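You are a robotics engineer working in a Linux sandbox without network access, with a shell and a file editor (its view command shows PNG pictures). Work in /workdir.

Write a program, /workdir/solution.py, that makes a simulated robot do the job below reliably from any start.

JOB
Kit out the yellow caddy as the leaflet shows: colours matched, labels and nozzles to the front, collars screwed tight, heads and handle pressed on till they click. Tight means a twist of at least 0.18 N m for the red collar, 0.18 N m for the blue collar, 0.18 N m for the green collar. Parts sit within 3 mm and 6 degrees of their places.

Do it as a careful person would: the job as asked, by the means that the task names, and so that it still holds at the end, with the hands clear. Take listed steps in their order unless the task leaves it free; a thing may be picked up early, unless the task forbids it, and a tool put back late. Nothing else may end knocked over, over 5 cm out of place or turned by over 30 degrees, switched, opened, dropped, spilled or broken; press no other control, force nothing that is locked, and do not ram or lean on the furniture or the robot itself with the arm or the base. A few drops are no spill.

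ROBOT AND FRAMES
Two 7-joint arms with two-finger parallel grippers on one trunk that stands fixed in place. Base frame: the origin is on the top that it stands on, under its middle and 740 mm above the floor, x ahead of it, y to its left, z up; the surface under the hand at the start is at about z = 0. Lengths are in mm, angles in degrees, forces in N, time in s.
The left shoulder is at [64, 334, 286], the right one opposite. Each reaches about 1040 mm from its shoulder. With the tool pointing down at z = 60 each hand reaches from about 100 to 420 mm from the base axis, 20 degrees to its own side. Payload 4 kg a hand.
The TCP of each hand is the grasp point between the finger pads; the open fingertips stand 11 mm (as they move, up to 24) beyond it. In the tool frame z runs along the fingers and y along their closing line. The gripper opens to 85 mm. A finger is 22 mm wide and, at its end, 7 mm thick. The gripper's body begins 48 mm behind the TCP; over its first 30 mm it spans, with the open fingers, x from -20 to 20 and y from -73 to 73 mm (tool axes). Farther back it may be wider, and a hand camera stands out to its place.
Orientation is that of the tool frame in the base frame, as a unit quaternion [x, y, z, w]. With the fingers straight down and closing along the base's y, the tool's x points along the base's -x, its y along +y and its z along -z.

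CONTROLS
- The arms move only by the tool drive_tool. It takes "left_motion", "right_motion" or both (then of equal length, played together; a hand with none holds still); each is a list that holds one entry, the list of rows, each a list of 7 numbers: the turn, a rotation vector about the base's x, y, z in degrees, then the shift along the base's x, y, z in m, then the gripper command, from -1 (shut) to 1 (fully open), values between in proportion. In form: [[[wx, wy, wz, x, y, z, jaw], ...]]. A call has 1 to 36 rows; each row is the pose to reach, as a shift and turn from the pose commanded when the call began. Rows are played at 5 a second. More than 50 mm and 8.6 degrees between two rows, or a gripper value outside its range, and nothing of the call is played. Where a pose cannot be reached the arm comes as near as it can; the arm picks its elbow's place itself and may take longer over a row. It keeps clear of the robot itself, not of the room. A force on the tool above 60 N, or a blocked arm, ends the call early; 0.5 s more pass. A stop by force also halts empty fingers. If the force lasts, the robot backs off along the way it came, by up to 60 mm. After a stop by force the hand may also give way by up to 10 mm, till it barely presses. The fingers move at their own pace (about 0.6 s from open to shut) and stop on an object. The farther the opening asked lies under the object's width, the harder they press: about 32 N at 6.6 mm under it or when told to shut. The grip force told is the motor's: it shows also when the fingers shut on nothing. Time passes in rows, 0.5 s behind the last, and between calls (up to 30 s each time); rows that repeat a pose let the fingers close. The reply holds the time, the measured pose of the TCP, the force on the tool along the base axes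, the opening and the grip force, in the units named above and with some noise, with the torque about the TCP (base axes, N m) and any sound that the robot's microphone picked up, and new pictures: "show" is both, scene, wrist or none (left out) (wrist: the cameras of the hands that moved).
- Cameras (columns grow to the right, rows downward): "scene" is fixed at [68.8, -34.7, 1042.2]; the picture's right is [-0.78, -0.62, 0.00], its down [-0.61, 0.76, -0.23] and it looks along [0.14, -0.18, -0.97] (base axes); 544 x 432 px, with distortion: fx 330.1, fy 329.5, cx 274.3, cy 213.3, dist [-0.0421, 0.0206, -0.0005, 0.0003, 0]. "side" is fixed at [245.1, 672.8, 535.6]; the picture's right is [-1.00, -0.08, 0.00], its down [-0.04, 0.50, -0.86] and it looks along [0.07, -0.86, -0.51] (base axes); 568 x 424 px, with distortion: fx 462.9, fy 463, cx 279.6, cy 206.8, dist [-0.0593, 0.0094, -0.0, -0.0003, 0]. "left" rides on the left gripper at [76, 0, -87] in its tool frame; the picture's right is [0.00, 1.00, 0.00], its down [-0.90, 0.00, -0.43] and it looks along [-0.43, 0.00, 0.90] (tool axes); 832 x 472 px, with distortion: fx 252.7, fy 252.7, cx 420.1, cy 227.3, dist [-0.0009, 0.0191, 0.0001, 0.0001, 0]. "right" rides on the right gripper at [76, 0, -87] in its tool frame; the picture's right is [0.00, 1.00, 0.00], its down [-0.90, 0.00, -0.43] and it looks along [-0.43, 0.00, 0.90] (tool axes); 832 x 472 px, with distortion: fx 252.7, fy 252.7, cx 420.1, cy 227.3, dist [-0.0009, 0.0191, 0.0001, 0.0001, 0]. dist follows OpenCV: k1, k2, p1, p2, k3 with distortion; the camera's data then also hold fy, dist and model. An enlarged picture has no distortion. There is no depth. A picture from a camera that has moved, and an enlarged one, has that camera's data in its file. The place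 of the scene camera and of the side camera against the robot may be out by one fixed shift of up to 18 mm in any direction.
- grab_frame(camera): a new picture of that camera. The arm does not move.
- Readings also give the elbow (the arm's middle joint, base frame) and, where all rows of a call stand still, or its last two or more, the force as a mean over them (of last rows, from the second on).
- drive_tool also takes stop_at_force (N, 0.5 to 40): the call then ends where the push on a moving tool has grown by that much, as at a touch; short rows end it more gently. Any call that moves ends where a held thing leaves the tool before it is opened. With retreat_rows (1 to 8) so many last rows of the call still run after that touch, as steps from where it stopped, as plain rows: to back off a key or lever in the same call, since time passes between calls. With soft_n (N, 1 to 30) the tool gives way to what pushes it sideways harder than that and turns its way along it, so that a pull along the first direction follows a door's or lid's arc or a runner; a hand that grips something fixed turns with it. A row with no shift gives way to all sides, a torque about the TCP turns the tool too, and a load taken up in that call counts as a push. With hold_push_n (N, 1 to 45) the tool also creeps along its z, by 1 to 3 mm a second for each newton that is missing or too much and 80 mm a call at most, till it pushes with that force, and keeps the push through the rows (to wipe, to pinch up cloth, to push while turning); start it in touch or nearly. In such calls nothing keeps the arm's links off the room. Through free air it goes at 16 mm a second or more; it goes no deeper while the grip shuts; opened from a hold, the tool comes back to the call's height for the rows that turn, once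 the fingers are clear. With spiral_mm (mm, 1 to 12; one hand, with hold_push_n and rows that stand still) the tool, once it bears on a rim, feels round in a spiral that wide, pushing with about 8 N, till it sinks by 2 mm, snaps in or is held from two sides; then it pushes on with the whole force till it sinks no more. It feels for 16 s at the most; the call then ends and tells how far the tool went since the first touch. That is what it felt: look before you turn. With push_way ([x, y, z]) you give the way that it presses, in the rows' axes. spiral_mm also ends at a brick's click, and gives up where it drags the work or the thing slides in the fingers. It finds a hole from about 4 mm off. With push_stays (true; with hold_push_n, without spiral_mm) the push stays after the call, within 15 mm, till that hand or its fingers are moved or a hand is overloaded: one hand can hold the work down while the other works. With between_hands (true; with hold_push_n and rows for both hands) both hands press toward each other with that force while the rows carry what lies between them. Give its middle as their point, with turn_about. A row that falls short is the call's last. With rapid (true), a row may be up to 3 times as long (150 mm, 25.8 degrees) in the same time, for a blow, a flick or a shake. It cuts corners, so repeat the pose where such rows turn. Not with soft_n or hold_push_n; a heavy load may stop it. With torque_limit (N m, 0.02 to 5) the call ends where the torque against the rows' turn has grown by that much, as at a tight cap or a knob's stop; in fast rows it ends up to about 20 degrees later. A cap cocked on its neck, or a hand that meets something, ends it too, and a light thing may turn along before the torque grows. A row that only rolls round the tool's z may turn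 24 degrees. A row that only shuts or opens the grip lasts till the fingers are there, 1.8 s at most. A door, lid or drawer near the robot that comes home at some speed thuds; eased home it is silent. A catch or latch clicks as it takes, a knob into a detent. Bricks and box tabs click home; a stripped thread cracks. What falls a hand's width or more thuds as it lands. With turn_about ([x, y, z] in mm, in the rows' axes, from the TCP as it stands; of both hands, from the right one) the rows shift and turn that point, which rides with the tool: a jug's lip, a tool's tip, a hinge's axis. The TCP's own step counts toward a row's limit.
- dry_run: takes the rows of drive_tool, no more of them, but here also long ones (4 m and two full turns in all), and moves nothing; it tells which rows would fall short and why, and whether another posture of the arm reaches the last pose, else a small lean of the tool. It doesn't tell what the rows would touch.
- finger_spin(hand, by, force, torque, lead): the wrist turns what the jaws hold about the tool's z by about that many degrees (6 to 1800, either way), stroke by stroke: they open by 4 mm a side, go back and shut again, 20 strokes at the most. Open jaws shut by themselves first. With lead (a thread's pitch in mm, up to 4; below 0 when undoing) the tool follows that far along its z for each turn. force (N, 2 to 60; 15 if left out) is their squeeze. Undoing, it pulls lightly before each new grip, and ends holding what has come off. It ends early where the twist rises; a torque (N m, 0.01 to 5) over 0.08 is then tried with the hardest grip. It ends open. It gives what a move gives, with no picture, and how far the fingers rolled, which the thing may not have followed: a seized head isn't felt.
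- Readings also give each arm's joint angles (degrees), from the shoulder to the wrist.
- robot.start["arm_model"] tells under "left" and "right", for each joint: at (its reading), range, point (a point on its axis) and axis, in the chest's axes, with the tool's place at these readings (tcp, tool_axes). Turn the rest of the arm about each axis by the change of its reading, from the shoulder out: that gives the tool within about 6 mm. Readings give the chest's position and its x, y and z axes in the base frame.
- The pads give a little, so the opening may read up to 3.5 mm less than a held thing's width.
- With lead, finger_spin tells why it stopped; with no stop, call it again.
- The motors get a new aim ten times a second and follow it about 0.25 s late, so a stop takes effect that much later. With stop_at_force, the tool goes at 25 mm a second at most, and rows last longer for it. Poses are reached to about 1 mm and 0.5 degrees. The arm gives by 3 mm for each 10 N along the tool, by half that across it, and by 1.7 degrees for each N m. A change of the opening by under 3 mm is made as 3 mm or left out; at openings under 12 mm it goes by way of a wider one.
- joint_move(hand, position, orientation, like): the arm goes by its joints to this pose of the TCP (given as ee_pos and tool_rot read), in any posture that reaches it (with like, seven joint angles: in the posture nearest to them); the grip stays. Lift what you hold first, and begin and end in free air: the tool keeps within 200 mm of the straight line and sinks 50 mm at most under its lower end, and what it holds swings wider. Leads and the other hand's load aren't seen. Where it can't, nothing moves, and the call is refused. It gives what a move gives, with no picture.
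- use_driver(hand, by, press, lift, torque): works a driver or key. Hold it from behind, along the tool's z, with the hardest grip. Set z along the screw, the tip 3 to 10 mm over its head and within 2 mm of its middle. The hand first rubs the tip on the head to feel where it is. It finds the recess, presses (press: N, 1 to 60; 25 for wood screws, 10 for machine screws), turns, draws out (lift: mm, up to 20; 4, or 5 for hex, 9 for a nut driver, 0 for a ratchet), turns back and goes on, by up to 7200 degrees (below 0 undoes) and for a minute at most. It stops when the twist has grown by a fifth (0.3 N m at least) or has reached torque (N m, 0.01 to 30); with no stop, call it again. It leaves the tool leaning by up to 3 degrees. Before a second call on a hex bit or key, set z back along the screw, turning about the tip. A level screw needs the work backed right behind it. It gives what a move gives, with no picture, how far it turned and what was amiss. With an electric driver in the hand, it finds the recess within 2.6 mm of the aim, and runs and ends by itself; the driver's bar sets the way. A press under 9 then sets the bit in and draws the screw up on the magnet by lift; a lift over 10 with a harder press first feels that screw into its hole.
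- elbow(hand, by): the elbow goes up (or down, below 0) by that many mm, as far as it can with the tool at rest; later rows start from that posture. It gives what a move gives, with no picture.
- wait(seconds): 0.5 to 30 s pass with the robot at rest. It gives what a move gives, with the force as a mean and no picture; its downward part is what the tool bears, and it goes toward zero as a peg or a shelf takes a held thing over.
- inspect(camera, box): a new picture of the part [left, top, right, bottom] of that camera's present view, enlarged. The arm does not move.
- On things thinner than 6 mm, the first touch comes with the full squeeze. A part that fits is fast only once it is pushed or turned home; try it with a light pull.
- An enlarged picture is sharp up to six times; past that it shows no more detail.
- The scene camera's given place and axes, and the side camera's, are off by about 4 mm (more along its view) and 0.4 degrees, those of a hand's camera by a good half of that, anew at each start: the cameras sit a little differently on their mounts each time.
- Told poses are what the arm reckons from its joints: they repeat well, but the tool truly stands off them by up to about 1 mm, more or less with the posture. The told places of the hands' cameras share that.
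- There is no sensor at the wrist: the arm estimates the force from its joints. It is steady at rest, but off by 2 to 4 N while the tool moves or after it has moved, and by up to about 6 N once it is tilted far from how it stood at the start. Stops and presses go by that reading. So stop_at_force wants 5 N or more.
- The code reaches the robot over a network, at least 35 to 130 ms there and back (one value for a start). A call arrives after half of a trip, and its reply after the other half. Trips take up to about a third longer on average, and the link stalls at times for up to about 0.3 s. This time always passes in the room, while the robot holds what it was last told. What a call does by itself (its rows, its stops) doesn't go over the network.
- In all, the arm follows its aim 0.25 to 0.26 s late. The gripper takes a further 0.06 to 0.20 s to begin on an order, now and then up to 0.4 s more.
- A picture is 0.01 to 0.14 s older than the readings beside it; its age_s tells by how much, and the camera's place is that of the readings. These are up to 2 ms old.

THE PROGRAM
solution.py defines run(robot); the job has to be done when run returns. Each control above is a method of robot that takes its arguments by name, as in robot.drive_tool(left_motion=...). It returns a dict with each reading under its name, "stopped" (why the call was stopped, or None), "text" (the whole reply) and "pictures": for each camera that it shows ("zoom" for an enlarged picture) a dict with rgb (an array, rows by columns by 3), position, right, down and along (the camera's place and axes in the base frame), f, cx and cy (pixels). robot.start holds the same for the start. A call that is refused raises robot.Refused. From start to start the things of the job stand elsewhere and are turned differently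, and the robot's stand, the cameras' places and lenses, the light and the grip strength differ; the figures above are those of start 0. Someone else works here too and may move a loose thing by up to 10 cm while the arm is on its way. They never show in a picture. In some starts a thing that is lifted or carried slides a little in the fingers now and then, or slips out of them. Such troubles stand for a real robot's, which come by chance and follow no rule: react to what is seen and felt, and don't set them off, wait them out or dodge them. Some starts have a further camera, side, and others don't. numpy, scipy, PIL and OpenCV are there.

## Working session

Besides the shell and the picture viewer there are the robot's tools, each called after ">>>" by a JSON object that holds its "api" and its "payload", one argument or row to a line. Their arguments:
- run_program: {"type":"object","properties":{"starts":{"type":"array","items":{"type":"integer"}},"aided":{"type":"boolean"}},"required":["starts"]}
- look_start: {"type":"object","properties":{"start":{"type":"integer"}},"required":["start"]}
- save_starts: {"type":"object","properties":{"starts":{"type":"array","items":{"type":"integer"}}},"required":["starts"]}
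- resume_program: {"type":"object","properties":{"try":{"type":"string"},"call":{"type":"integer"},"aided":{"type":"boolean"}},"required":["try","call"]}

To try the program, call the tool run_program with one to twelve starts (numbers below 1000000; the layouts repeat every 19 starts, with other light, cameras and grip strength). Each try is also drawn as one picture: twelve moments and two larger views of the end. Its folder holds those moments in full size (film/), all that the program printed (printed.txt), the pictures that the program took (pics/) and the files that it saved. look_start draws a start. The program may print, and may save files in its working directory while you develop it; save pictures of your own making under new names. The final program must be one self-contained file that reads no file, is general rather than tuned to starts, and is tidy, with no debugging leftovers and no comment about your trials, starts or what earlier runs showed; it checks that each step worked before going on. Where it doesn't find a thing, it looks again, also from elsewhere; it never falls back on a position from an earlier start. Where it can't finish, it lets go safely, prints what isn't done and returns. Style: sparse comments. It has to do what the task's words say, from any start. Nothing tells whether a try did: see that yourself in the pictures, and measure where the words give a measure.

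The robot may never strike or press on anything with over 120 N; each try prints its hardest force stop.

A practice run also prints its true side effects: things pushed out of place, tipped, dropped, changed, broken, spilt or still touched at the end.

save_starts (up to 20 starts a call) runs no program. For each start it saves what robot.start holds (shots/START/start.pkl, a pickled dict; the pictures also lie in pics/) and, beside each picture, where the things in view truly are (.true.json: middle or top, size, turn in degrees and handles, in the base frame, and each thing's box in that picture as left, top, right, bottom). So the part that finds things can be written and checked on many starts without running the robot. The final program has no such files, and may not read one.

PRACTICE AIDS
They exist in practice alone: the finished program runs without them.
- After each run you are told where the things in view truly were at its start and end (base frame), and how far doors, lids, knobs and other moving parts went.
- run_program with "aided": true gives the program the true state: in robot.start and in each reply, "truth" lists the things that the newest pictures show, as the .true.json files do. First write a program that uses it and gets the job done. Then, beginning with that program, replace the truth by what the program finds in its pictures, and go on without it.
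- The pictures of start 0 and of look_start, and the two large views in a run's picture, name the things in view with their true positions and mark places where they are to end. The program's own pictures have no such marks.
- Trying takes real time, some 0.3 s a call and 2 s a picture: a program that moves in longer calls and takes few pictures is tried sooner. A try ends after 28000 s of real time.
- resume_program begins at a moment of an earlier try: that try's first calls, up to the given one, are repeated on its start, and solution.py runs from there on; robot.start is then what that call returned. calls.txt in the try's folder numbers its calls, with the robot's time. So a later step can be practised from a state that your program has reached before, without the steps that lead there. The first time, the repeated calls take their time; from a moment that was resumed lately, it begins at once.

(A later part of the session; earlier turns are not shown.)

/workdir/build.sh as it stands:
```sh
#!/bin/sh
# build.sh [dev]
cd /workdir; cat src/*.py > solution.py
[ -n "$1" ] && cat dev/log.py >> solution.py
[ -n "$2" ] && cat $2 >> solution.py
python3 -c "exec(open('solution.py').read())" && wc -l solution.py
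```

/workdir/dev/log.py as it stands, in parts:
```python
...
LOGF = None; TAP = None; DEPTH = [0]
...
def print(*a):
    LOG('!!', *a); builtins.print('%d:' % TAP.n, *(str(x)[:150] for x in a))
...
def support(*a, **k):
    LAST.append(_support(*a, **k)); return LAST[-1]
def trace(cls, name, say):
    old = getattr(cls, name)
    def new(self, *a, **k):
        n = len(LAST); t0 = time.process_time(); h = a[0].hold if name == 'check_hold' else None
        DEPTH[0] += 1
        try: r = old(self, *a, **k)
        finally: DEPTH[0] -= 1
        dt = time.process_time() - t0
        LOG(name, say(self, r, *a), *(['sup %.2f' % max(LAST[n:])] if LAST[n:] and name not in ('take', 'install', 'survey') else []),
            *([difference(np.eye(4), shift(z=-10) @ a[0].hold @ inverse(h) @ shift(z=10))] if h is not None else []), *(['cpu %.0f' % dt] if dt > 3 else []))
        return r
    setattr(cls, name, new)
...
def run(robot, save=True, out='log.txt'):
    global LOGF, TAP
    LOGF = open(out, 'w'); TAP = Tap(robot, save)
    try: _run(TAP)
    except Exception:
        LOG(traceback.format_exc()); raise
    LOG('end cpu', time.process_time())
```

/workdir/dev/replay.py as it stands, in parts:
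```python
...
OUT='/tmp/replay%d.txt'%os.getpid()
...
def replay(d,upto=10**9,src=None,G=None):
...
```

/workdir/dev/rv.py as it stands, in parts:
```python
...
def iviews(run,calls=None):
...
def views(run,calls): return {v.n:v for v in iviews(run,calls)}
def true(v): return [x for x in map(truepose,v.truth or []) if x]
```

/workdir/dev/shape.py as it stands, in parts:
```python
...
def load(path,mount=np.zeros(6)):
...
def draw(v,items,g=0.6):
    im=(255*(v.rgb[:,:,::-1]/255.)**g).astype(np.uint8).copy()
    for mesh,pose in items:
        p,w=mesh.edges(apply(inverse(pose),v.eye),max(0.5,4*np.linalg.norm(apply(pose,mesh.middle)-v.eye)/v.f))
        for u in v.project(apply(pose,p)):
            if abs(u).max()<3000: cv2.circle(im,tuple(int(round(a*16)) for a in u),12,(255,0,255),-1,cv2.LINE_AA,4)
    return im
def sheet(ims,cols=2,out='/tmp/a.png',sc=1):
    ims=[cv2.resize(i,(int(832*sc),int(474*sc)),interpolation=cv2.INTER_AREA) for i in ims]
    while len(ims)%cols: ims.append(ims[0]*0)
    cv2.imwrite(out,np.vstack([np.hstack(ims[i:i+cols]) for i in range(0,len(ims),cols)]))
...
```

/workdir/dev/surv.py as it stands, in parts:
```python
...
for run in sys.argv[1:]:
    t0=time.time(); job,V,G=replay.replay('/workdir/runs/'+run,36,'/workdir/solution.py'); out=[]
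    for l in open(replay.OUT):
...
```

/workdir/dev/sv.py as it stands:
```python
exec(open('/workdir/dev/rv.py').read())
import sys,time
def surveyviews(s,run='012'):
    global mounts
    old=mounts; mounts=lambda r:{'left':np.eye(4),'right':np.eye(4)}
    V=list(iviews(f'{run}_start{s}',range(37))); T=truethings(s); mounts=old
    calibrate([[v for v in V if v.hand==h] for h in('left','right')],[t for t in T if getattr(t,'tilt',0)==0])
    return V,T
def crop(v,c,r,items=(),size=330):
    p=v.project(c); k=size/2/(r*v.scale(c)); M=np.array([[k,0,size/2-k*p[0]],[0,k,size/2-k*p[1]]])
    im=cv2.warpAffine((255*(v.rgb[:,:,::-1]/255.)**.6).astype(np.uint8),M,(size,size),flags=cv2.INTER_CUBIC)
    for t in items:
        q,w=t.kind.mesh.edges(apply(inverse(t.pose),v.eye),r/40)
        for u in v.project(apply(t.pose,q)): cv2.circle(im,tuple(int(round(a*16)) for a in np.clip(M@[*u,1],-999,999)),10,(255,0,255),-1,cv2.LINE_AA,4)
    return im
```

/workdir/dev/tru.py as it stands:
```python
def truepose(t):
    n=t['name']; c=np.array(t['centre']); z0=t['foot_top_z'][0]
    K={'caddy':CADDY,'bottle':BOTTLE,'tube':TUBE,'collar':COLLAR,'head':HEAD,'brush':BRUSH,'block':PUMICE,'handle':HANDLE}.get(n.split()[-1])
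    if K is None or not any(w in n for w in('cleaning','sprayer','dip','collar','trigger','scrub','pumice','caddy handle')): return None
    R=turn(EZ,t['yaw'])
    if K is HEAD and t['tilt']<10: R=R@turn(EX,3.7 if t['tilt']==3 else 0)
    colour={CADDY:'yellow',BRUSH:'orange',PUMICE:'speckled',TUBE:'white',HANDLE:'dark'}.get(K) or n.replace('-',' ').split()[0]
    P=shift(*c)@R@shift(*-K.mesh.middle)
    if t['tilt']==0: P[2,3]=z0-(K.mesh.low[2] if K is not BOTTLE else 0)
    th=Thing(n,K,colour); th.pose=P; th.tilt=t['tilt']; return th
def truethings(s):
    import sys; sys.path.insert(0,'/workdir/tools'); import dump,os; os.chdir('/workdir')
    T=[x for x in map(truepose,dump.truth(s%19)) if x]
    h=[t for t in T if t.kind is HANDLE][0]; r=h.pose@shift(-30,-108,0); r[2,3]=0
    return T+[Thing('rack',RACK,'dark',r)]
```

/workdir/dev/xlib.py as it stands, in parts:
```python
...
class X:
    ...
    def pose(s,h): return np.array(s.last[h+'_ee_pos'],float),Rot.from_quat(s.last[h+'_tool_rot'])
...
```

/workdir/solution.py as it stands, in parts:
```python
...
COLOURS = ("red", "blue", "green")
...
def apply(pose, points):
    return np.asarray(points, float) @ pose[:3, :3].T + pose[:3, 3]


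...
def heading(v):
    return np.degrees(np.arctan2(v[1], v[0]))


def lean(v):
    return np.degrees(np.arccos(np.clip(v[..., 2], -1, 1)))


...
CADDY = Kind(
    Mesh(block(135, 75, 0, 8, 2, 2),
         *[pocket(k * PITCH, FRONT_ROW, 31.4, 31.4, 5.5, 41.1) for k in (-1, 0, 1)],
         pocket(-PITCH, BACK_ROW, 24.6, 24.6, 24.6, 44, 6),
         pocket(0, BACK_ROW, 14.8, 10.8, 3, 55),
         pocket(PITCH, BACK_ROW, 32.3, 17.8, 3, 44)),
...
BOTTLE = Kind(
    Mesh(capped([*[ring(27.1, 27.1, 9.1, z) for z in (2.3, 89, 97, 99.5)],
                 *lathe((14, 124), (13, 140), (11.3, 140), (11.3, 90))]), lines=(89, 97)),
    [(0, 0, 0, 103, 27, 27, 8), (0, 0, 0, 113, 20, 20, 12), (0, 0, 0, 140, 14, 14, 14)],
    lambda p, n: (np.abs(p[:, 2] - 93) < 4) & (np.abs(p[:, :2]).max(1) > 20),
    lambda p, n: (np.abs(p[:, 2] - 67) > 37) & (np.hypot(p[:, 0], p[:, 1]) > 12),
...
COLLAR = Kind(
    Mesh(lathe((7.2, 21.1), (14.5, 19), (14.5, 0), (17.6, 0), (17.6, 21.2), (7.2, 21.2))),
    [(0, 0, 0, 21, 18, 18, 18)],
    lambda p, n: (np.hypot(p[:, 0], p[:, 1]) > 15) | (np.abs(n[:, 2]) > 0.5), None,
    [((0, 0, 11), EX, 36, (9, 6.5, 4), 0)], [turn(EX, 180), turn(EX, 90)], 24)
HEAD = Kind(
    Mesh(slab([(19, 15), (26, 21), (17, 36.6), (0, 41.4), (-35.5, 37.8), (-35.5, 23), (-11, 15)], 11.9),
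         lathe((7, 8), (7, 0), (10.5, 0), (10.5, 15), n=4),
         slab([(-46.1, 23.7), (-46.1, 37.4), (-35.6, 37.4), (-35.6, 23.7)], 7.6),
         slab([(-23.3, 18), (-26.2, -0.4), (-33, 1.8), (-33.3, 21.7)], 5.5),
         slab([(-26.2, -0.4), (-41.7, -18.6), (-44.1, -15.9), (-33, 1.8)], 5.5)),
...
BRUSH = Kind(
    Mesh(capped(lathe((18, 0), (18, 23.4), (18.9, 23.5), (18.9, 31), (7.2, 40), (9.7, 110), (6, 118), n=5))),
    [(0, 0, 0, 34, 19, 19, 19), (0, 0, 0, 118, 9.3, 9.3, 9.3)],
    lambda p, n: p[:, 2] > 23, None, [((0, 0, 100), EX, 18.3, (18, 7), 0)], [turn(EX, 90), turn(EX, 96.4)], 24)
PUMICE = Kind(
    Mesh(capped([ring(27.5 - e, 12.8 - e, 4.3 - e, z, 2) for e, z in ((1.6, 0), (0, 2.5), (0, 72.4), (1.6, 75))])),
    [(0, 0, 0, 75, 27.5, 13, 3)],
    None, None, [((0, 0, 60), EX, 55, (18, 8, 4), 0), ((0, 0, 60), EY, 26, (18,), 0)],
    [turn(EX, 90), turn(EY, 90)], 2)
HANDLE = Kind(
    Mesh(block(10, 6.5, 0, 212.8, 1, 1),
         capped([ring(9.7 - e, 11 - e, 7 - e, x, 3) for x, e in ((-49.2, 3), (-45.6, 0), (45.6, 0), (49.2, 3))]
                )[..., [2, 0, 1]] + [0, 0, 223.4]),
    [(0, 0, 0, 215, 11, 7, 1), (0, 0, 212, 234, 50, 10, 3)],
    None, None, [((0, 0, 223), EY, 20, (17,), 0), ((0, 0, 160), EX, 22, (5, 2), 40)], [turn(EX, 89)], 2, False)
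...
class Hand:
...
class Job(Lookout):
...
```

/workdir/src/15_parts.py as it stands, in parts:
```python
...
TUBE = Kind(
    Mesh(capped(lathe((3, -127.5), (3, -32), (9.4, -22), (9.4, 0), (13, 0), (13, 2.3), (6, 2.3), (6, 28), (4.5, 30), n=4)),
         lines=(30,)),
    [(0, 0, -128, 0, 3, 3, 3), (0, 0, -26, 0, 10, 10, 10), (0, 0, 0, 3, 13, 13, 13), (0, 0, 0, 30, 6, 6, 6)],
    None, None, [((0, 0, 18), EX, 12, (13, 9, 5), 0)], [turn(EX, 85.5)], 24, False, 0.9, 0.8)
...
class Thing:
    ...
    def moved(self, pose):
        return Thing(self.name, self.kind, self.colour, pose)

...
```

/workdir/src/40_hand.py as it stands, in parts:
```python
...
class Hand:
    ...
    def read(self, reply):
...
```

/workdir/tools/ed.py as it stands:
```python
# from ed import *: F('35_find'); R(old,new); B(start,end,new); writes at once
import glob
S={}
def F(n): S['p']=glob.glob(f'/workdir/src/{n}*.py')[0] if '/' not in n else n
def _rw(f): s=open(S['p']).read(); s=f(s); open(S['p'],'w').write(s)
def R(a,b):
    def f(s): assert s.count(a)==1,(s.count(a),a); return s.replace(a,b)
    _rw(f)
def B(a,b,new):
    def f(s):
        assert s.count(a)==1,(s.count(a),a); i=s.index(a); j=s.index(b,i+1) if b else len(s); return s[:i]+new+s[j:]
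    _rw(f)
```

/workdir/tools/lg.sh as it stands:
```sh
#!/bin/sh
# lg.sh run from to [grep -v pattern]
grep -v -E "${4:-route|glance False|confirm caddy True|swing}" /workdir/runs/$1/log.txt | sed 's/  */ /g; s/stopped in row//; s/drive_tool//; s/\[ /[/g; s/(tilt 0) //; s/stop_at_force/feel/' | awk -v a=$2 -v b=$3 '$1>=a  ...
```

```bash
cd /workdir; tools/lg.sh 014_start3 118 215 | cut -c1-170
```

```text
118 confirm red bottle True at [277.9 9.7 84. ] yaw -88 lean 0.2 ERR [-0.1 0.7 2. ] -0.4 sup 0.79
121 .  {'feel': 7} right [278.6, 11.4, 182.5] F [-0.5, -0.4, 1.5] w 12.0 [' 28 (right hand): FORCE']
126 inspect red dip tube True at [277.9 9.8 102. ] yaw -89 lean 0.1 ERR [-0.1 -0.2 -1. ] 0.0 sup 0.55
126 install ======== red dip tube done=True
126 transfer green dip tube right (328 -361 167|19 0) w 12/28 c 0
130 confirm green dip tube True at [327.3 -361.9 88.8] yaw 4 lean 0.1 ERR [0.3 0.1 0.8] -0.0 sup 0.66
133 .  {'feel': 12} right [326.8, -361.8, 167.2] F [-0.3, -0.7, 2.2] w 27.6 []
134 take green dip tube w 12.0 q [1.3 6.9 8.9 129.3 -1.2 44.1 27.9]
137 check_hold green dip tube at [282.9 -171.3 266.2] yaw -29 lean 0.1 ERR [1.9 2.7 8.2] -0.0 sup 0.82 [2.4 0.1 -7.3 -0.1 -0.3 0. ]
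138 confirm green bottle True at [283.1 -172.6 83.5] yaw -88 lean 0.0 ERR [0.1 0.4 1.5] -0.3 sup 0.75
138 !! Setback: the green dip tube lies badly in the fingers
138 !! Setback: there is no way to carry the green dip tube
139 .  {'feel': 7} right [281.3, -174.0, 181.5] F [0.1, 0.8, 3.4] w 12.0 [' 32 (right hand): FORCE']
142 transfer blue dip tube right (323 -425 167|-36 0) w 12/28 c 0
147 confirm blue dip tube True at [322.6 -425.9 88.7] yaw -36 lean 0.1 ERR [0.6 0.1 0.7] -0.0 sup 0.67
150 .  {'feel': 12} right [322.8, -425.6, 167.9] F [-0.8, -0.9, 1.0] w 28.1 []
151 take blue dip tube w 11.5 q [-10.2 8.1 11.4 127.7 -2.3 44.4 -13.1]
154 check_hold blue dip tube at [279.5 -81. 259.1] yaw -59 lean 0.3 ERR [-0.5 -0. 0.1] -0.0 sup 0.78 [-0.5 0.1 0.2 -0.2 -0.3 0. ]
155 confirm blue bottle True at [280.1 -82. 84.4] yaw -89 lean 0.2 ERR [0.1 0. 2.4] -0.7 sup 0.80
158 .  {'feel': 7} right [280.3, -81.3, 182.2] F [0.1, -1.0, 3.0] w 11.5 [' 28 (right hand): FORCE']
163 inspect blue dip tube True at [280. -81.6 101.8] yaw -89 lean 0.1 ERR [0. -0.6 -1.2] -0.0 sup 0.56
163 install ======== blue dip tube done=True
163 transfer green dip tube right (283 -171 189|16 0) w 12/28 c 0
167 confirm green dip tube True at [284.3 -172.8 110.5] yaw -29 lean 0.1 ERR [2.3 1.2 7.5] -0.0 sup 0.54
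170 .  {'feel': 12} right [284.1, -173.4, 189.4] F [-0.6, -0.7, 3.1] w 27.6 []
171 take green dip tube w 12.0 q [16.9 5.9 -19.3 125.4 2.7 49.2 -21.8]
174 check_hold green dip tube at [283.8 -173.2 262. ] yaw -73 lean 1.0 ERR [3.8 1.8 11. ] -0.0 sup 0.77 [2.4 0.1 -3.8 0.1 -1.2 -0. ]
175 confirm green bottle True at [283.1 -172.9 83.5] yaw -88 lean 0.0 ERR [0.1 0.1 1.5] -0.5 sup 0.78
178 .  {'feel': 7} right [280.0, -174.3, 189.2] F [0.8, -1.0, 1.8] w 12.0 [' 27 (right hand): FORCE']
181 check_hold green dip tube at [283.6 -173.8 261.4] yaw -29 lean 1.1 ERR [2.6 5.2 14.4] -0.0 sup 0.83 [1.5 -0.1 -3.2 -0.4 -1.1 -0. ]
182 confirm green bottle True at [281.6 -173.3 83.5] yaw -88 lean 0.0 ERR [0.6 0.7 1.5] -0.4 sup 0.77
185 .  {'feel': 7} right [280.3, -176.7, 189.8] F [0.3, -1.0, 3.0] w 12.0 [' 26 (right hand): FORCE']
186 .  {'hold_push_n': 8, 'spiral_mm': 4} right [279.0, -175.6, 189.2] F [-0.1, 0.7, 7.9] w 12.0 ['the right tool went since the first touch: [-1.4, 1.4, 0.0]']
187 .  {'feel': 7} right [280.4, -174.6, 188.3] F [-0.8, -0.6, 1.6] w 12.0 [' 3 (right hand): FORCE']
190 check_hold green dip tube at [282.9 -172.4 260.8] yaw 91 lean 1.4 ERR [-6.1 0.6 14.8] -0.0 sup 0.84 [0.6 -0. -1.2 -0.2 -1.5 0. ]
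191 confirm green bottle True at [281.1 -174.2 83.5] yaw -89 lean 0.0 ERR [0.1 0.8 1.5] -0.9 sup 0.80
194 .  {'feel': 7} right [286.7, -173.9, 189.0] F [-0.6, -0.5, 3.1] w 12.0 [' 26 (right hand): FORCE']
195 .  {'hold_push_n': 8, 'spiral_mm': 4} right [287.2, -173.7, 188.7] F [-0.8, -1.5, 10.0] w 12.0 ['the right tool went since the first touch: [0.2, 0.0, -0.3]']
196 .  {'feel': 7} right [287.4, -174.0, 188.6] F [0.5, -0.5, 2.5] w 12.0 [' 2 (right hand): FORCE']
197 !! Setback: the green dip tube does not go in
199 check_hold green dip tube at [283.2 -172.9 267.5] yaw 91 lean 1.0 ERR [-4.8 0.1 15.5] -0.0 (tilt 3) sup 0.80 [0.4 -0. -0.8 -0.1 0.9 -0. ]
202 .  {'feel': 7} right [290.2, -171.9, 189.2] F [-0.1, -0.8, 2.2] w 12.0 [' 27 (right hand): FORCE']
205 transfer green dip tube left (285 -172 198|-119 0) w 12/28 c 0
213 confirm green dip tube True at [280. -177.1 119.6] yaw 91 lean 0.2 ERR [-1. -3.1 16.6] -0.0 sup 0.54
213 transfer green dip tube left (280 -177 198|-119 0) w 12/28 c 0
215 confirm green dip tube True at [280.1 -178.2 119.6] yaw 91 lean 0.2 ERR [-0.9 -4.2 16.6] -0.0 sup 0.54
```

```bash
cd /workdir && export OMP_NUM_THREADS=1 OPENBLAS_NUM_THREADS=1 && sed -n 1,105p src/35_find.py; cat > /tmp/t3.py <<'E'
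exec(open('/workdir/dev/sv.py').read())
V=views('014_start3',[137,154])
ims=[]
for n,v in V.items():
    t=min([t for t in true(v) if t.kind is TUBE],key=lambda t:np.linalg.norm(t.pose[:3,3]-v.tool[:3,3])); print(t.pose[:3,3],v.tool[:3,3])
    ims.append(draw(v,[(t.kind.mesh,t.pose)]))
sheet(ims,2)
E
python3 /tmp/t3.py
```

```text
# ---------------------------------------------------------------- finding things

SLIDING = np.array([8, 8, 0.01, 0.01, 0.01, 12])
FREE = np.array([8, 8, 5, 12, 12, 12])
SURE, CLEAR = 0.42, 0.62


def probe(thing, view, screens, reach):
    mesh = thing.kind.mesh
    if not view.framed(apply(thing.pose, thing.kind.hull)).any():
        return None
    points, ways = mesh.edges(apply(inverse(thing.pose), view.eye), np.sqrt(mesh.radius) / 3.5)
    points = apply(thing.pose, points)
    seen = view.shows(points, screens)
    return Probes(view, points[seen], ways[seen] @ thing.pose[:3, :3].T, reach) if seen.sum() > 12 else None


def probe_pads(view, reach):
    points, ways = Mesh(*finger_pads(view.width)).edges(apply(inverse(view.tool), view.eye), 1.0)
    points = apply(view.tool, points)
    return Probes(view, points, ways @ view.tool[:3, :3].T, reach) if view.framed(points).all() else None


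def solve(rows, sofar, width):
    """The step, in standard deviations, that lays the probed edges on the pictures' edges."""
    step = np.zeros(len(sofar))
    for _ in range(6):
        matrix, pull = np.eye(len(step)), -(sofar + step)
        for probes, jacobian in rows:
            miss, weight = probes.pull(jacobian @ step, width)
            weight = weight / (4 * (0.25 + (0.3 * probes.scale) ** 2))
            matrix = matrix + jacobian.T @ (jacobian * weight[:, None])
            pull = pull + jacobian.T @ (weight * miss)
        step += np.linalg.solve(matrix, pull)
    return step


def fitted(thing, views, screens, play=SLIDING, frame=None, widths=(4, 2, 1, 0.6)):
    """The thing, moved by about play at most (along and round frame's axes) to match the pictures."""
    frame = shift(*thing.middle) if frame is None else frame
    inside, sofar = inverse(frame) @ thing.pose, np.zeros(6)
    for width in widths:
        found = filter(None, (probe(thing, view, screens, 3 * width) for view in views))
        sofar += solve([(probes, probes.jacobian(frame) * play) for probes in found], sofar, width)
        thing = thing.moved(frame @ nudged(np.eye(4), sofar * play) @ inside)
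    if thing.kind.round:
        thing.pose = thing.pose @ turn(EZ, -(sofar * play)[3:] @ inside[:3, 2])
    return thing


def edge_support(thing, views, screens):
    found = filter(None, (probe(thing, view, screens, 2) for view in views))
    weights = np.concatenate([np.zeros(10), *(p.pull(np.zeros(len(p.points)), 0.9)[1] for p in found)])
    return weights.mean()


def tint(thing, views, screens, patch):
    """How much of a patch on a thing is seen in the thing's colour, and how much is seen at all."""
    spots, normals = apply(thing.pose, patch[:, :3]), patch[:, 3:] @ thing.pose[:3, :3].T
    coloured = seen = 0.0
    for view in views:
        facing = np.einsum("ij,ij->i", unit(view.eye - spots), normals) - 0.15
        keep = facing > 0
        keep[keep] = view.shows(spots[keep], [thing, *screens])
        if keep.any():
            coloured += facing[keep] @ view.at(view.mask(thing.colour), spots[keep]) / 255 / len(spots)
            seen += facing[keep].sum() / len(spots)
    return coloured, seen


def support(thing, views, screens, known=True):
    """How well the pictures bear out that the thing is at its pose, from 0 to 1."""
    coloured, seen = tint(thing, views, screens, thing.kind.tinted)
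    stained, bare = tint(thing, views, screens, thing.kind.plain)
    fit = (coloured + 0.003) / (seen + 0.004) - stained / (bare + 0.05)
    # Shade and reflections spoil the colours of these parts, so they count for little once the part is known.
    least = 0.9 if known and thing.kind in (BOTTLE, TUBE) else 0
    return edge_support(thing, views, screens) / thing.kind.contrast * max(ramp(fit / thing.kind.purity, 0.15, 0.75), least)


class Votes:
    """Level slices over a part of the bench that tell how often each point is seen in a colour."""
    CELL = 4.0

    def __init__(self, views, colour, known, low, high):
        self.low, self.shape = low, tuple(((high - low) / self.CELL).astype(int))
        self.slices, self.warps, self.weights, self.layers, self.toward = {}, {}, {}, [], []
        grid = np.dstack([*(np.indices(self.shape) * self.CELL + low[:, None, None]), np.full(self.shape, 70)])
        for eye, group in itertools.groupby(views, lambda view: tuple(view.eye.round(-1))):
            self.layers.append([(view, self.layer(view, colour, known)) for view in group])
            self.toward.append(unit(np.float32(eye - grid)))

    @staticmethod
    def layer(view, colour, known):
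        """Where the colour is seen, and where it could be. Known things are blanked out."""
        alike, parts = view.clear * np.uint8(255), view.clear * np.uint8(255)
        for thing in known:
            image = alike if thing.colour == colour or (colour not in HUES and thing.colour in HUES) else parts
            if (image is alike or thing.kind.grips) and view.framed(apply(thing.pose, thing.kind.hull)).any():
                for quad in np.clip(view.project(apply(thing.pose, thing.kind.mesh.quads)), -9000, 9000):
                    cv2.fillConvexPoly(image, quad.astype(np.int32), 0)
        mask = cv2.dilate(view.mask(colour), None)
        return blur(np.minimum(np.dstack([mask, np.maximum(mask, parts)]), cv2.erode(alike, None, iterations=3)[..., None]), 2)
[ 281.  -174.   306.5] [ 281.38 -174.08  337.15]
[280.  -81.  307.5] [280.28 -80.44 338.42]
```

View /tmp/a.png

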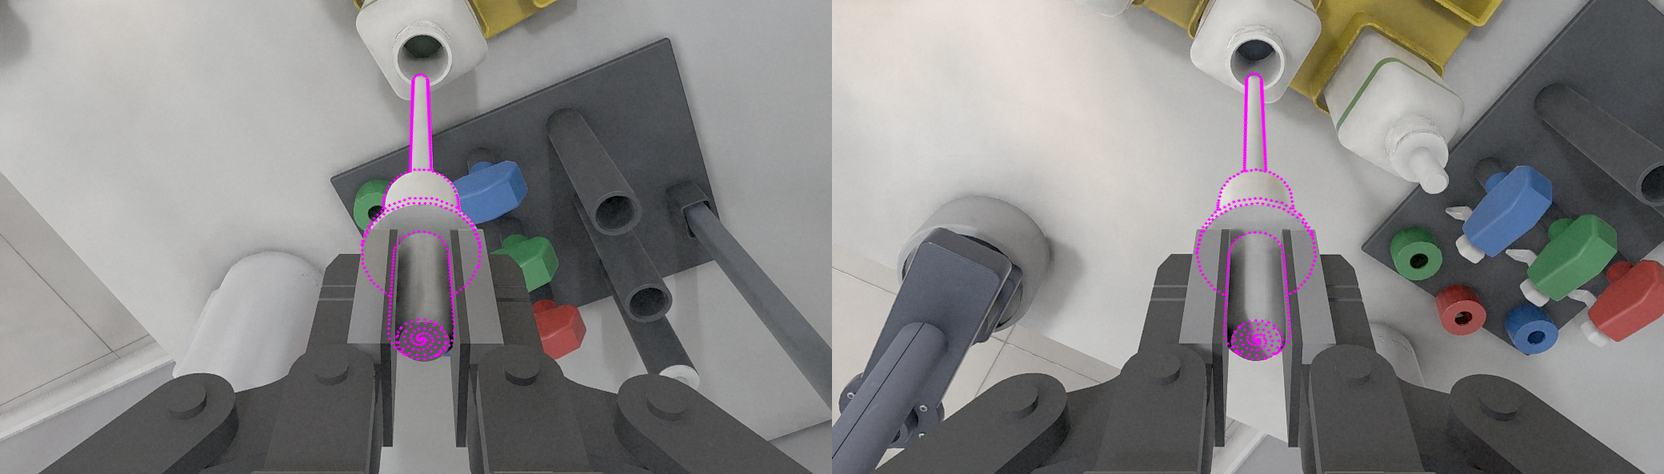

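```bash
cd /workdir && for r in 014_start0 014_start5 014_start15; do echo $r; tools/lg.sh $r 0 999 | grep -E "check_hold|Setback" | sed -E 's/ at \[.*lean / l /; s/check_hold //' | cut -c1-120 | uniq -f1 | head -32; done
```

```text
014_start0
56 blue bottle l 0.4 ERR [0.3 0.1 2. ] 0.2 (tilt 1) sup 0.90 [-0.3 -0. -0.3 0.2 0. 0. ]
77 green bottle l 0.2 ERR [0.4 -0. 1.6] -0.2 sup 0.86 [0.3 0.1 -0.8 -0. 0. 0. ]
99 red bottle l 0.3 ERR [0.6 -0.4 1.3] -0.1 sup 0.86 [-0.1 -0.1 -0.1 -0.2 0.1 0.1]
125 red dip tube l 0.3 ERR [0.2 2.2 7.7] -0.0 sup 0.75 [2.9 -0. -7.7 -0.1 -0.1 0. ]
126 !! Setback: the red dip tube lies badly in the fingers
126 !! Setback: there is no way to carry the red dip tube
143 blue dip tube l 1.1 ERR [-2.4 3.8 10.8] -0.0 sup 0.81 [5.4 0.1 -10.5 -0.2 -1. 0. ]
144 !! Setback: the blue dip tube lies badly in the fingers
144 !! Setback: there is no way to carry the blue dip tube
161 green dip tube l 0.2 ERR [0.3 1.7 6.3] -0.0 sup 0.79 [2. 0.1 -6.2 -0.2 -0.1 -0. ]
164 green dip tube l 0.5 ERR [1.2 2.4 8.7] -0.0 sup 0.82 [1.4 -0.1 -1.9 -0. -0.4 0. ]
186 blue dip tube l 0.4 ERR [-0.3 4.5 12.7] -0.0 (tilt 1) sup 0.74 [1.7 0.1 -2. -0.3 -0.2 -0. ]
192 blue dip tube l 0.4 ERR [-0.4 5.4 14.6] -0.0 (tilt 1) sup 0.74 [0.7 -0. -1. 0. -0.1 0. ]
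201 blue dip tube l 0.2 ERR [-0.2 0.7 1. ] -0.0 sup 0.74 [-6.7 -0.1 12. 0.4 -0.1 0. ]
204 blue dip tube l 0.2 ERR [-0.1 0.6 0.4] -0.0 sup 0.76 [-0.5 0. 0.7 -0. 0.2 0. ]
226 green dip tube l 0.3 ERR [2.3 -0.3 7.6] -0.0 sup 0.64 [1.3 0.1 -4.2 0.1 -0.2 0. ]
248 !! Setback: the right hand fell short ( 11 (right hand): the arm was blocked (upper arm on something outside); the c
251 green collar l 0.2 ERR [0.3 -0.3 0.7] 0.0 sup 0.88 [0.1 0. -0.4 0.1 0.2 -0.1]
270 red collar l 0.4 ERR [-0.4 -0.1 -0.8] 0.0 (tilt 1) sup 0.89 [-0.5 0.1 0.1 -0. 0.4 -0. ]
289 blue collar l 0.8 ERR [-0.1 -0.7 -0.2] -0.0 sup 0.81 [-0.8 0. 0.7 0.1 0.7 0. ]
333 green collar l 1.1 ERR [-0.2 -0.6 -0.4] 0.0 sup 0.81 [-0.5 0.1 0.7 0. 1.1 0. ]
352 blue head l 1.2 ERR [-0.2 -4.4 1.9] -0.3 (tilt 5) sup 0.63 [2.8 -0.2 -2. -0.3 0.9 0.5]
358 blue head l 0.7 ERR [-0.5 -3.7 2. ] -0.1 (tilt 5) sup 0.67 [-0.2 -0.3 0.4 -0.3 0.2 0.5]
366 blue head l 0.7 ERR [0.1 -3.1 1.7] -0.3 (tilt 4) sup 0.70 [-0. -0.2 0.1 -0.3 -0.1 0.4]
372 !! Setback: the blue head does not go in
374 blue head l 3.6 ERR [1. -2.9 1.5] -1.2 (tilt 1) sup 0.72 [-1. -0.3 1.1 -0.6 2.5 0.7]
392 red head l 2.2 ERR [-2.3 0. -1.4] -0.1 (tilt 1) sup 0.78 [-1.8 0.2 2.1 0. -2. -0.1]
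410 !! Setback: there is no room to take the green head
428 blue head l 5.5 ERR [2.8 0.2 -0.1] -0.1 (tilt 1) sup 0.69 [-1.4 0. 1. 0. -5.3 0.1]
431 blue head l 2.3 ERR [0.6 0.1 2.3] -0.3 (tilt 6) sup 0.75 [1.2 0.3 -1.4 -0. 2.3 0.1]
459 green head l 89.1 ERR [-2.1 -2.6 -5.8] -77.1 (tilt 90) sup 0.55 [-4.5 1.5 8.5 0.2 0.7 -0.6]
461 green head l 91.7 ERR [0.1 -1.1 1.8] 77.1 (tilt 90) sup 0.54 [3.4 -0.7 -6.6 0.2 -1.8 -0.5]
014_start5
53 green bottle l 0.2 ERR [0.1 0.7 1.3] -0.2 sup 0.88 [-0.3 0.1 0. 0.1 -0. -0. ]
70 !! Setback: the right hand fell short (None)
85 red bottle l 0.1 ERR [0.4 0.1 1.7] 0.1 sup 0.84 [0.5 0.1 -0.1 -0. 0. -0.1]
102 !! Setback: the right hand fell short (None)
014_start15
47 red bottle l 0.4 ERR [0.1 -0.1 1.2] -0.2 sup 0.90 [0.3 0.1 -0.7 -0.1 -0.1 -0.1]
74 green bottle l 0.4 ERR [0.4 0. 1.7] -0.4 sup 0.82 [0.4 0. -0.8 0.2 -0.3 -0.1]
94 blue bottle l 0.3 ERR [0. 0.2 1.9] -0.1 sup 0.87 [0.3 0. -0.7 0.1 -0.2 -0.1]
117 red dip tube l 0.2 ERR [0.2 -0.1 -0.2] 0.0 sup 0.79 [-0.1 0.1 -0.1 -0.1 -0.3 -0. ]
136 blue dip tube l 0.6 ERR [-0.1 -0.5 0.9] -0.0 sup 0.83 [-0.2 0.1 -0.4 -0.1 -0.2 -0. ]
157 green dip tube l 0.3 ERR [-0.2 -0.7 -0.6] 0.0 sup 0.82 [-0.3 0.1 0.3 0. -0.2 0. ]
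179 green collar l 0.8 ERR [-0.4 0.7 -0.8] 0.0 (tilt 1) sup 0.82 [-0.6 -0. 0.4 -0. 0.5 -0. ]
200 red collar l 0.5 ERR [-0.5 -0.2 -0. ] -0.0 sup 0.90 [-0.4 0.1 -0.1 -0. 0.5 0. ]
218 blue collar l 0.3 ERR [0.4 -0.7 0. ] -0.0 (tilt 1) sup 0.87 [-0.4 0.1 -0.1 -0. 0.4 0. ]
266 green head l 2.1 ERR [-1.6 -0.7 -1.1] 0.8 (tilt 1) sup 0.76 [-0.9 0.1 1.4 0. -2.3 0.1]
294 red head l 2.9 ERR [-2.4 -0.6 -2.6] -0.0 (tilt 1) sup 0.80 [-1.9 0.2 2.4 0. -3.1 -0.1]
300 red head l 0.5 ERR [-2.4 -0.7 -2.2] 0.0 (tilt 2) sup 0.79 [-0.3 0. 0.4 0. -0.4 -0.1]
329 blue head l 88.6 ERR [-0.5 0.2 -1. ] -9.3 (tilt 89) sup 0.80 [-0.6 0.4 0.1 0.1 -1.5 -0.1]
335 !! Setback: the right hand fell short (None)
```

```bash
cd /workdir && cat dev/replay.py; sed -n 1,38p dev/log.py; ls runs/014_start0; tail -1 runs/014_start0/log.txt
```

```text
# replay(run folder, upto, src=None): re-runs the program on logged replies; returns the Job when the log ends or `upto` is reached
import pickle,sys,os,cv2,numpy as np,gc
OUT='/tmp/replay%d.txt'%os.getpid()
class Stop(BaseException): pass
def entries(d):
    f=open(d+'/replies.pkl','rb')
    while True:
        try: n,kw,r=pickle.load(f)
        except EOFError: return
        if isinstance(r,dict):
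            for p in r['pictures'].values(): p['rgb']=cv2.imdecode(p['rgb'],1)
        yield n,kw,r
class Fake:
    class Refused(Exception): pass
    def __init__(s,d,upto): s.it=entries(d); s.start=next(s.it)[2]; s.n=0; s.upto=upto
    def __getattr__(s,name):
        def f(**kw):
            s.n+=1
            e=next(s.it,None)
            if s.n>s.upto or e is None: raise Stop
            if e[0]!=name: print('DIVERGED at',s.n,name,e[0]); raise Stop
            if isinstance(e[2],str): raise s.Refused(e[2])
            return e[2]
        return f
def replay(d,upto=10**9,src=None,G=None):
    G=G if G is not None else {}
    p=src or d+'/solution.py'; exec(compile(open(p).read(),p,'exec'),G)
    keep={}; V={}; old=G['Job'].__init__; en=G['Hand'].enlarge; fake=Fake(d,upto)
    def init(s,*a): keep['job']=s; old(s,*a)
    def enl(s,*a):
        v=V[fake.n]=en(s,*a); V.pop(fake.n-1,None) if V.get(fake.n-1) is v else 0
        for k in list(V)[:-30]: del V[k]
        return v
    G['Job'].__init__=init; G['Hand'].enlarge=enl
    try: G['run'](fake,False,OUT)
    except Stop: pass
    return keep['job'],V,G


# ---- development only
import pickle, time, traceback, builtins
np.set_printoptions(precision=1, suppress=True, linewidth=200)
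class Tap:
    def __init__(s, robot, save=True):
        s.r, s.start, s.Refused, s.truth, s.clock, s.n = robot, robot.start, robot.Refused, [], 0, 0
        s.f = open('replies.pkl', 'wb') if save else None
        s.put('start', {}, robot.start)
    def put(s, name, kw, r):
        if s.f:
            if isinstance(r, dict):
                r = {**r, 'pictures': {k: {**p, 'rgb': cv2.imencode('.png', np.ascontiguousarray(p['rgb']))[1]} for k, p in r['pictures'].items()}}
            pickle.dump((name, kw, r), s.f); s.f.flush()
    def __getattr__(s, name):
        def f(**kw):
            s.n += 1
            try: r = getattr(s.r, name)(**kw)
            except s.Refused as e:
                s.put(name, kw, str(e)); LOG('REFUSED', name, str(e)[:300]); raise
            s.put(name, kw, r); s.truth = r.get('truth') or s.truth; s.clock = r.get('clock', s.clock)
            opts = {k: v for k, v in kw.items() if k in ('stop_at_force', 'hold_push_n', 'spiral_mm', 'by', 'torque_limit')}
            if opts or r['stopped'] or 'heard' in r['text']:
                h = kw.get('hand') or ('left' if 'left_motion' in kw else 'right')
                extra = [l[:260].replace('the force on the tool changed by as much as was asked; the commanded pose now lies on the row\'s line, as far along as the tool got', 'FORCE')
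                         for l in r['text'].split('\n') if not l.startswith(("left_", "right_", "chest", "clock")) and "joints allow" not in l]
                LOG('.', name, opts, h, r.get(h + '_ee_pos'), 'F', r.get(h + '_force'), 'w', r.get(h + '_width'), extra)
            return r
        return f
LOGF = None; TAP = None; DEPTH = [0]
def LOG(*a):
    builtins.print('%4d %5.0f' % (TAP.n, TAP.clock), ' ' * DEPTH[0], *a, file=LOGF, flush=True)
def print(*a):
    LOG('!!', *a); builtins.print('%d:' % TAP.n, *(str(x)[:150] for x in a))
WORD = {CADDY: 'cleaning caddy', BOTTLE: 'sprayer bottle', TUBE: 'dip tube', COLLAR: ' collar', HEAD: 'trigger head', BRUSH: 'scrubbing', PUMICE: 'pumice', HANDLE: 'caddy handle'}
def ERR(t):
    if t.pose is None: return 'lost'
calls.txt
film
film.png
log.txt
pics
printed.txt
replies.pkl
solution.py
 585  1180  end cpu 125.516066184
```

```bash
cd /workdir && export OMP_NUM_THREADS=1 OPENBLAS_NUM_THREADS=1 && PYTHONPATH=tools python3 - <<'E'
from ed import *
F('/workdir/dev/log.py')
R("def trace(cls, name, say):",'''JOB = []; STATES = [None]
_init, _enlarge = Job.__init__, Hand.enlarge
def _i(s, r): JOB[:] = [s]; _init(s, r)
def _e(s, *a): v = _enlarge(s, *a); v.n = TAP.n; return v
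Job.__init__, Hand.enlarge = _i, _e
def CODE(a):
    return [CODE(x) for x in a] if isinstance(a, (list, tuple)) else {'T': a.name} if isinstance(a, Thing) else {'H': a.side} if isinstance(a, Hand) else {'V': a.n} if isinstance(a, View) else a
def STATE(name, a):
    j = JOB[0]
    pickle.dump(dict(n=TAP.n, name=name, args=CODE(a), ground=j.bench.ground[ConvexHull(j.bench.ground).vertices] if len(j.bench.ground) > 4 else j.bench.ground, labelled=CODE(list(j.labelled)), origin=getattr(j, 'origin', None),
        things={t.name: {k: CODE(v) for k, v in vars(t).items() if k not in ('name', 'kind', 'colour', 'seat', 'base')} for t in j.bench.things},
        hands={h.side: {k: CODE(v) for k, v in vars(h).items() if k not in ('robot', 'linkage', 'picture')} for h in j.hands}), STATES[0]); STATES[0].flush()
def trace(cls, name, say):''')
R("        DEPTH[0] += 1\n","        if name == 'route' and self is not JOB[0].bench: return old(self, *a, **k)\n        STATE(name, a); DEPTH[0] += 1\n")
R("    LOGF = open(out, 'w');","    STATES[0] = open(out.replace('.txt', '.pkl'), 'wb'); LOGF = open(out, 'w');")
E
./build.sh dev
cat > dev/st.py <<'E'
# states(run,name,lo,hi) -> yields (job, args, n) rebuilt from the run's log.pkl
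exec(open('/workdir/dev/sv.py').read())
def POSE(p): return '(%.0f %.0f %.0f|%.0f %.0f)' % (*p[:3, 3], heading(p[:, 0]), lean(-p[:3, 2]))
def allp(path):
    f=open(path,'rb')
    while True:
        try: yield pickle.load(f)
        except EOFError: return
def vnums(a): return sum(map(vnums,a),[]) if isinstance(a,list) else [a['V']] if isinstance(a,dict) and 'V' in a else []
def states(run,name,lo=0,hi=None,what=''):
    hi=(lo or 9999) if hi is None else hi
    S=[s for s in allp(f'/workdir/runs/{run}/log.pkl') if s['name']==name and lo<=s['n']<=hi and what in str(s['args'][:1])+str([h['held'] for h in s['hands'].values()])]
    class R: pass
    r=R(); r.start=next(allp(f'/workdir/runs/{run}/replies.pkl'))[2]
    for p in r.start['pictures'].values(): p['rgb']=cv2.imdecode(p['rgb'],1)
    need=sorted(set(vnums([s['args'] for s in S]))); it=iviews(run,need) if need else iter(()); V={}
    for s in S:
        while any(n not in V for n in vnums(s['args'])): v=next(it); V[v.n]=v
        for n in [n for n in V if n<min(vnums(s['args']) or [0])-25]: del V[n]
        job=Job(r); T={t.name:t for t in job.bench.things}; H={h.side:h for h in job.hands}
        def D(a): return [D(x) for x in a] if isinstance(a,list) else (T[a['T']] if 'T' in a else H[a['H']] if 'H' in a else V[a['V']]) if isinstance(a,dict) else a
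        for d,o in ((s['things'],T),(s['hands'],H)):
            for k in d: vars(o[k]).update({a:D(b) for a,b in d[k].items()})
        job.labelled=set(D(s['labelled'])); job.bench.ground=s['ground']; job.origin=s['origin']; job.T=T
        if len(s['ground'])>4: job.bench.fence=ConvexHull(s['ground']).equations
        yield job,D(s['args']),s['n']
def err(t,v):
    W={CADDY:'cleaning caddy',BOTTLE:'sprayer bottle',TUBE:'dip tube',COLLAR:' collar',HEAD:'trigger head',BRUSH:'scrubbing',PUMICE:'pumice',HANDLE:'caddy handle'}
    c=apply(t.pose,t.kind.mesh.corners); c=(c.min(0)+c.max(0))/2
    X=[x for x in v.truth if W[t.kind] in x['name'] and (t.colour not in COLOURS or x['name'].startswith(t.colour))]
    if not X: return None,None
    x=min(X,key=lambda x:np.linalg.norm(c-x['centre'])); return c-x['centre'],x
E
sed -n 39,41p dev/log.py
cat > /tmp/rp.py <<'E'
exec(open('/workdir/dev/replay.py').read())
d='/workdir/runs/'+sys.argv[1]; replay(d,src='/workdir/solution.py'); os.system(f'mv {OUT[:-4]}.pkl {d}/log.pkl; tail -1 {OUT}')
E
echo 014_start0 014_start3 014_start5 014_start15 | xargs -P2 -n1 python3 /tmp/rp.py | grep -v Setback
```

```text
1712 solution.py
    c = t.middle
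    T = [x for x in TAP.truth if WORD.get(t.kind, '?') in x['name'] and (t.colour not in COLOURS or x['name'].startswith(t.colour))]
    out = 'at %s yaw %.0f lean %.1f' % (c, heading(t.pose[:, 0]), lean(t.pose[:3, 2]))
 585  1180  end cpu 113.790377705
585: Not done: green head, brush, pumice block, handle
 360   844  end cpu 126.211284633
360: Not done: green collar, red head, blue head, green head, brush, pumice block, handle
 160   348  end cpu 25.259682556
160: Not done: blue bottle, red dip tube, blue dip tube, green dip tube, red collar, blue collar, green collar, red head, blue head, green head, brush, pum
 349   749  end cpu 64.03502595
349: Not done: blue head, brush, pumice block, handle
```

```bash
cd /workdir && export OMP_NUM_THREADS=1 OPENBLAS_NUM_THREADS=1 && sed -i 's/    c=apply(t.pose,t.kind.mesh.corners); c=(c.min(0)+c.max(0))\/2/    c=t.middle/' dev/st.py && cat > /tmp/t4.py <<'E'
exec(open('/workdir/dev/st.py').read())
ims=[]
for run,ns in (('014_start0',(352,392,459)),('014_start15',(294,))):
  for n in ns:
    for job,(h,v),n in states(run,'check_hold',n):
        t=h.held.moved(v.tool@h.hold); print(n,err(t,v)[0],support(t,[v],[]),h.width)
        ims.append(draw(v,[(t.kind.mesh,t.pose)])[:,130:700])
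sheet(ims,2)
E
python3 /tmp/t4.py; grep -n "def sheet" -A6 dev/shape.py
```

```text
352 [-0.3  -0.67  1.59] 0.5394153988424039 70.8
392 [0.11 0.3  0.34] 0.7152213400955667 23.9
459 [0.01 0.45 3.38] 0.46281105504454806 75.2
294 [ 0.66 -0.41 -1.  ] 0.6749168544374623 24.0
20:def sheet(ims,cols=2,out='/tmp/a.png',sc=1):
21-    ims=[cv2.resize(i,(int(832*sc),int(474*sc)),interpolation=cv2.INTER_AREA) for i in ims]
22-    while len(ims)%cols: ims.append(ims[0]*0)
23-    cv2.imwrite(out,np.vstack([np.hstack(ims[i:i+cols]) for i in range(0,len(ims),cols)]))
24-def shapefit(jobs,P,free,mount,fitmount=False,widths=(2,1.5,1,0.7,0.5,0.4,0.3),prior=3.):
25-    """jobs: list of (views, make(P)->(mesh,pose))"""
26-    P=dict(P); mount=np.array(mount,float)
```

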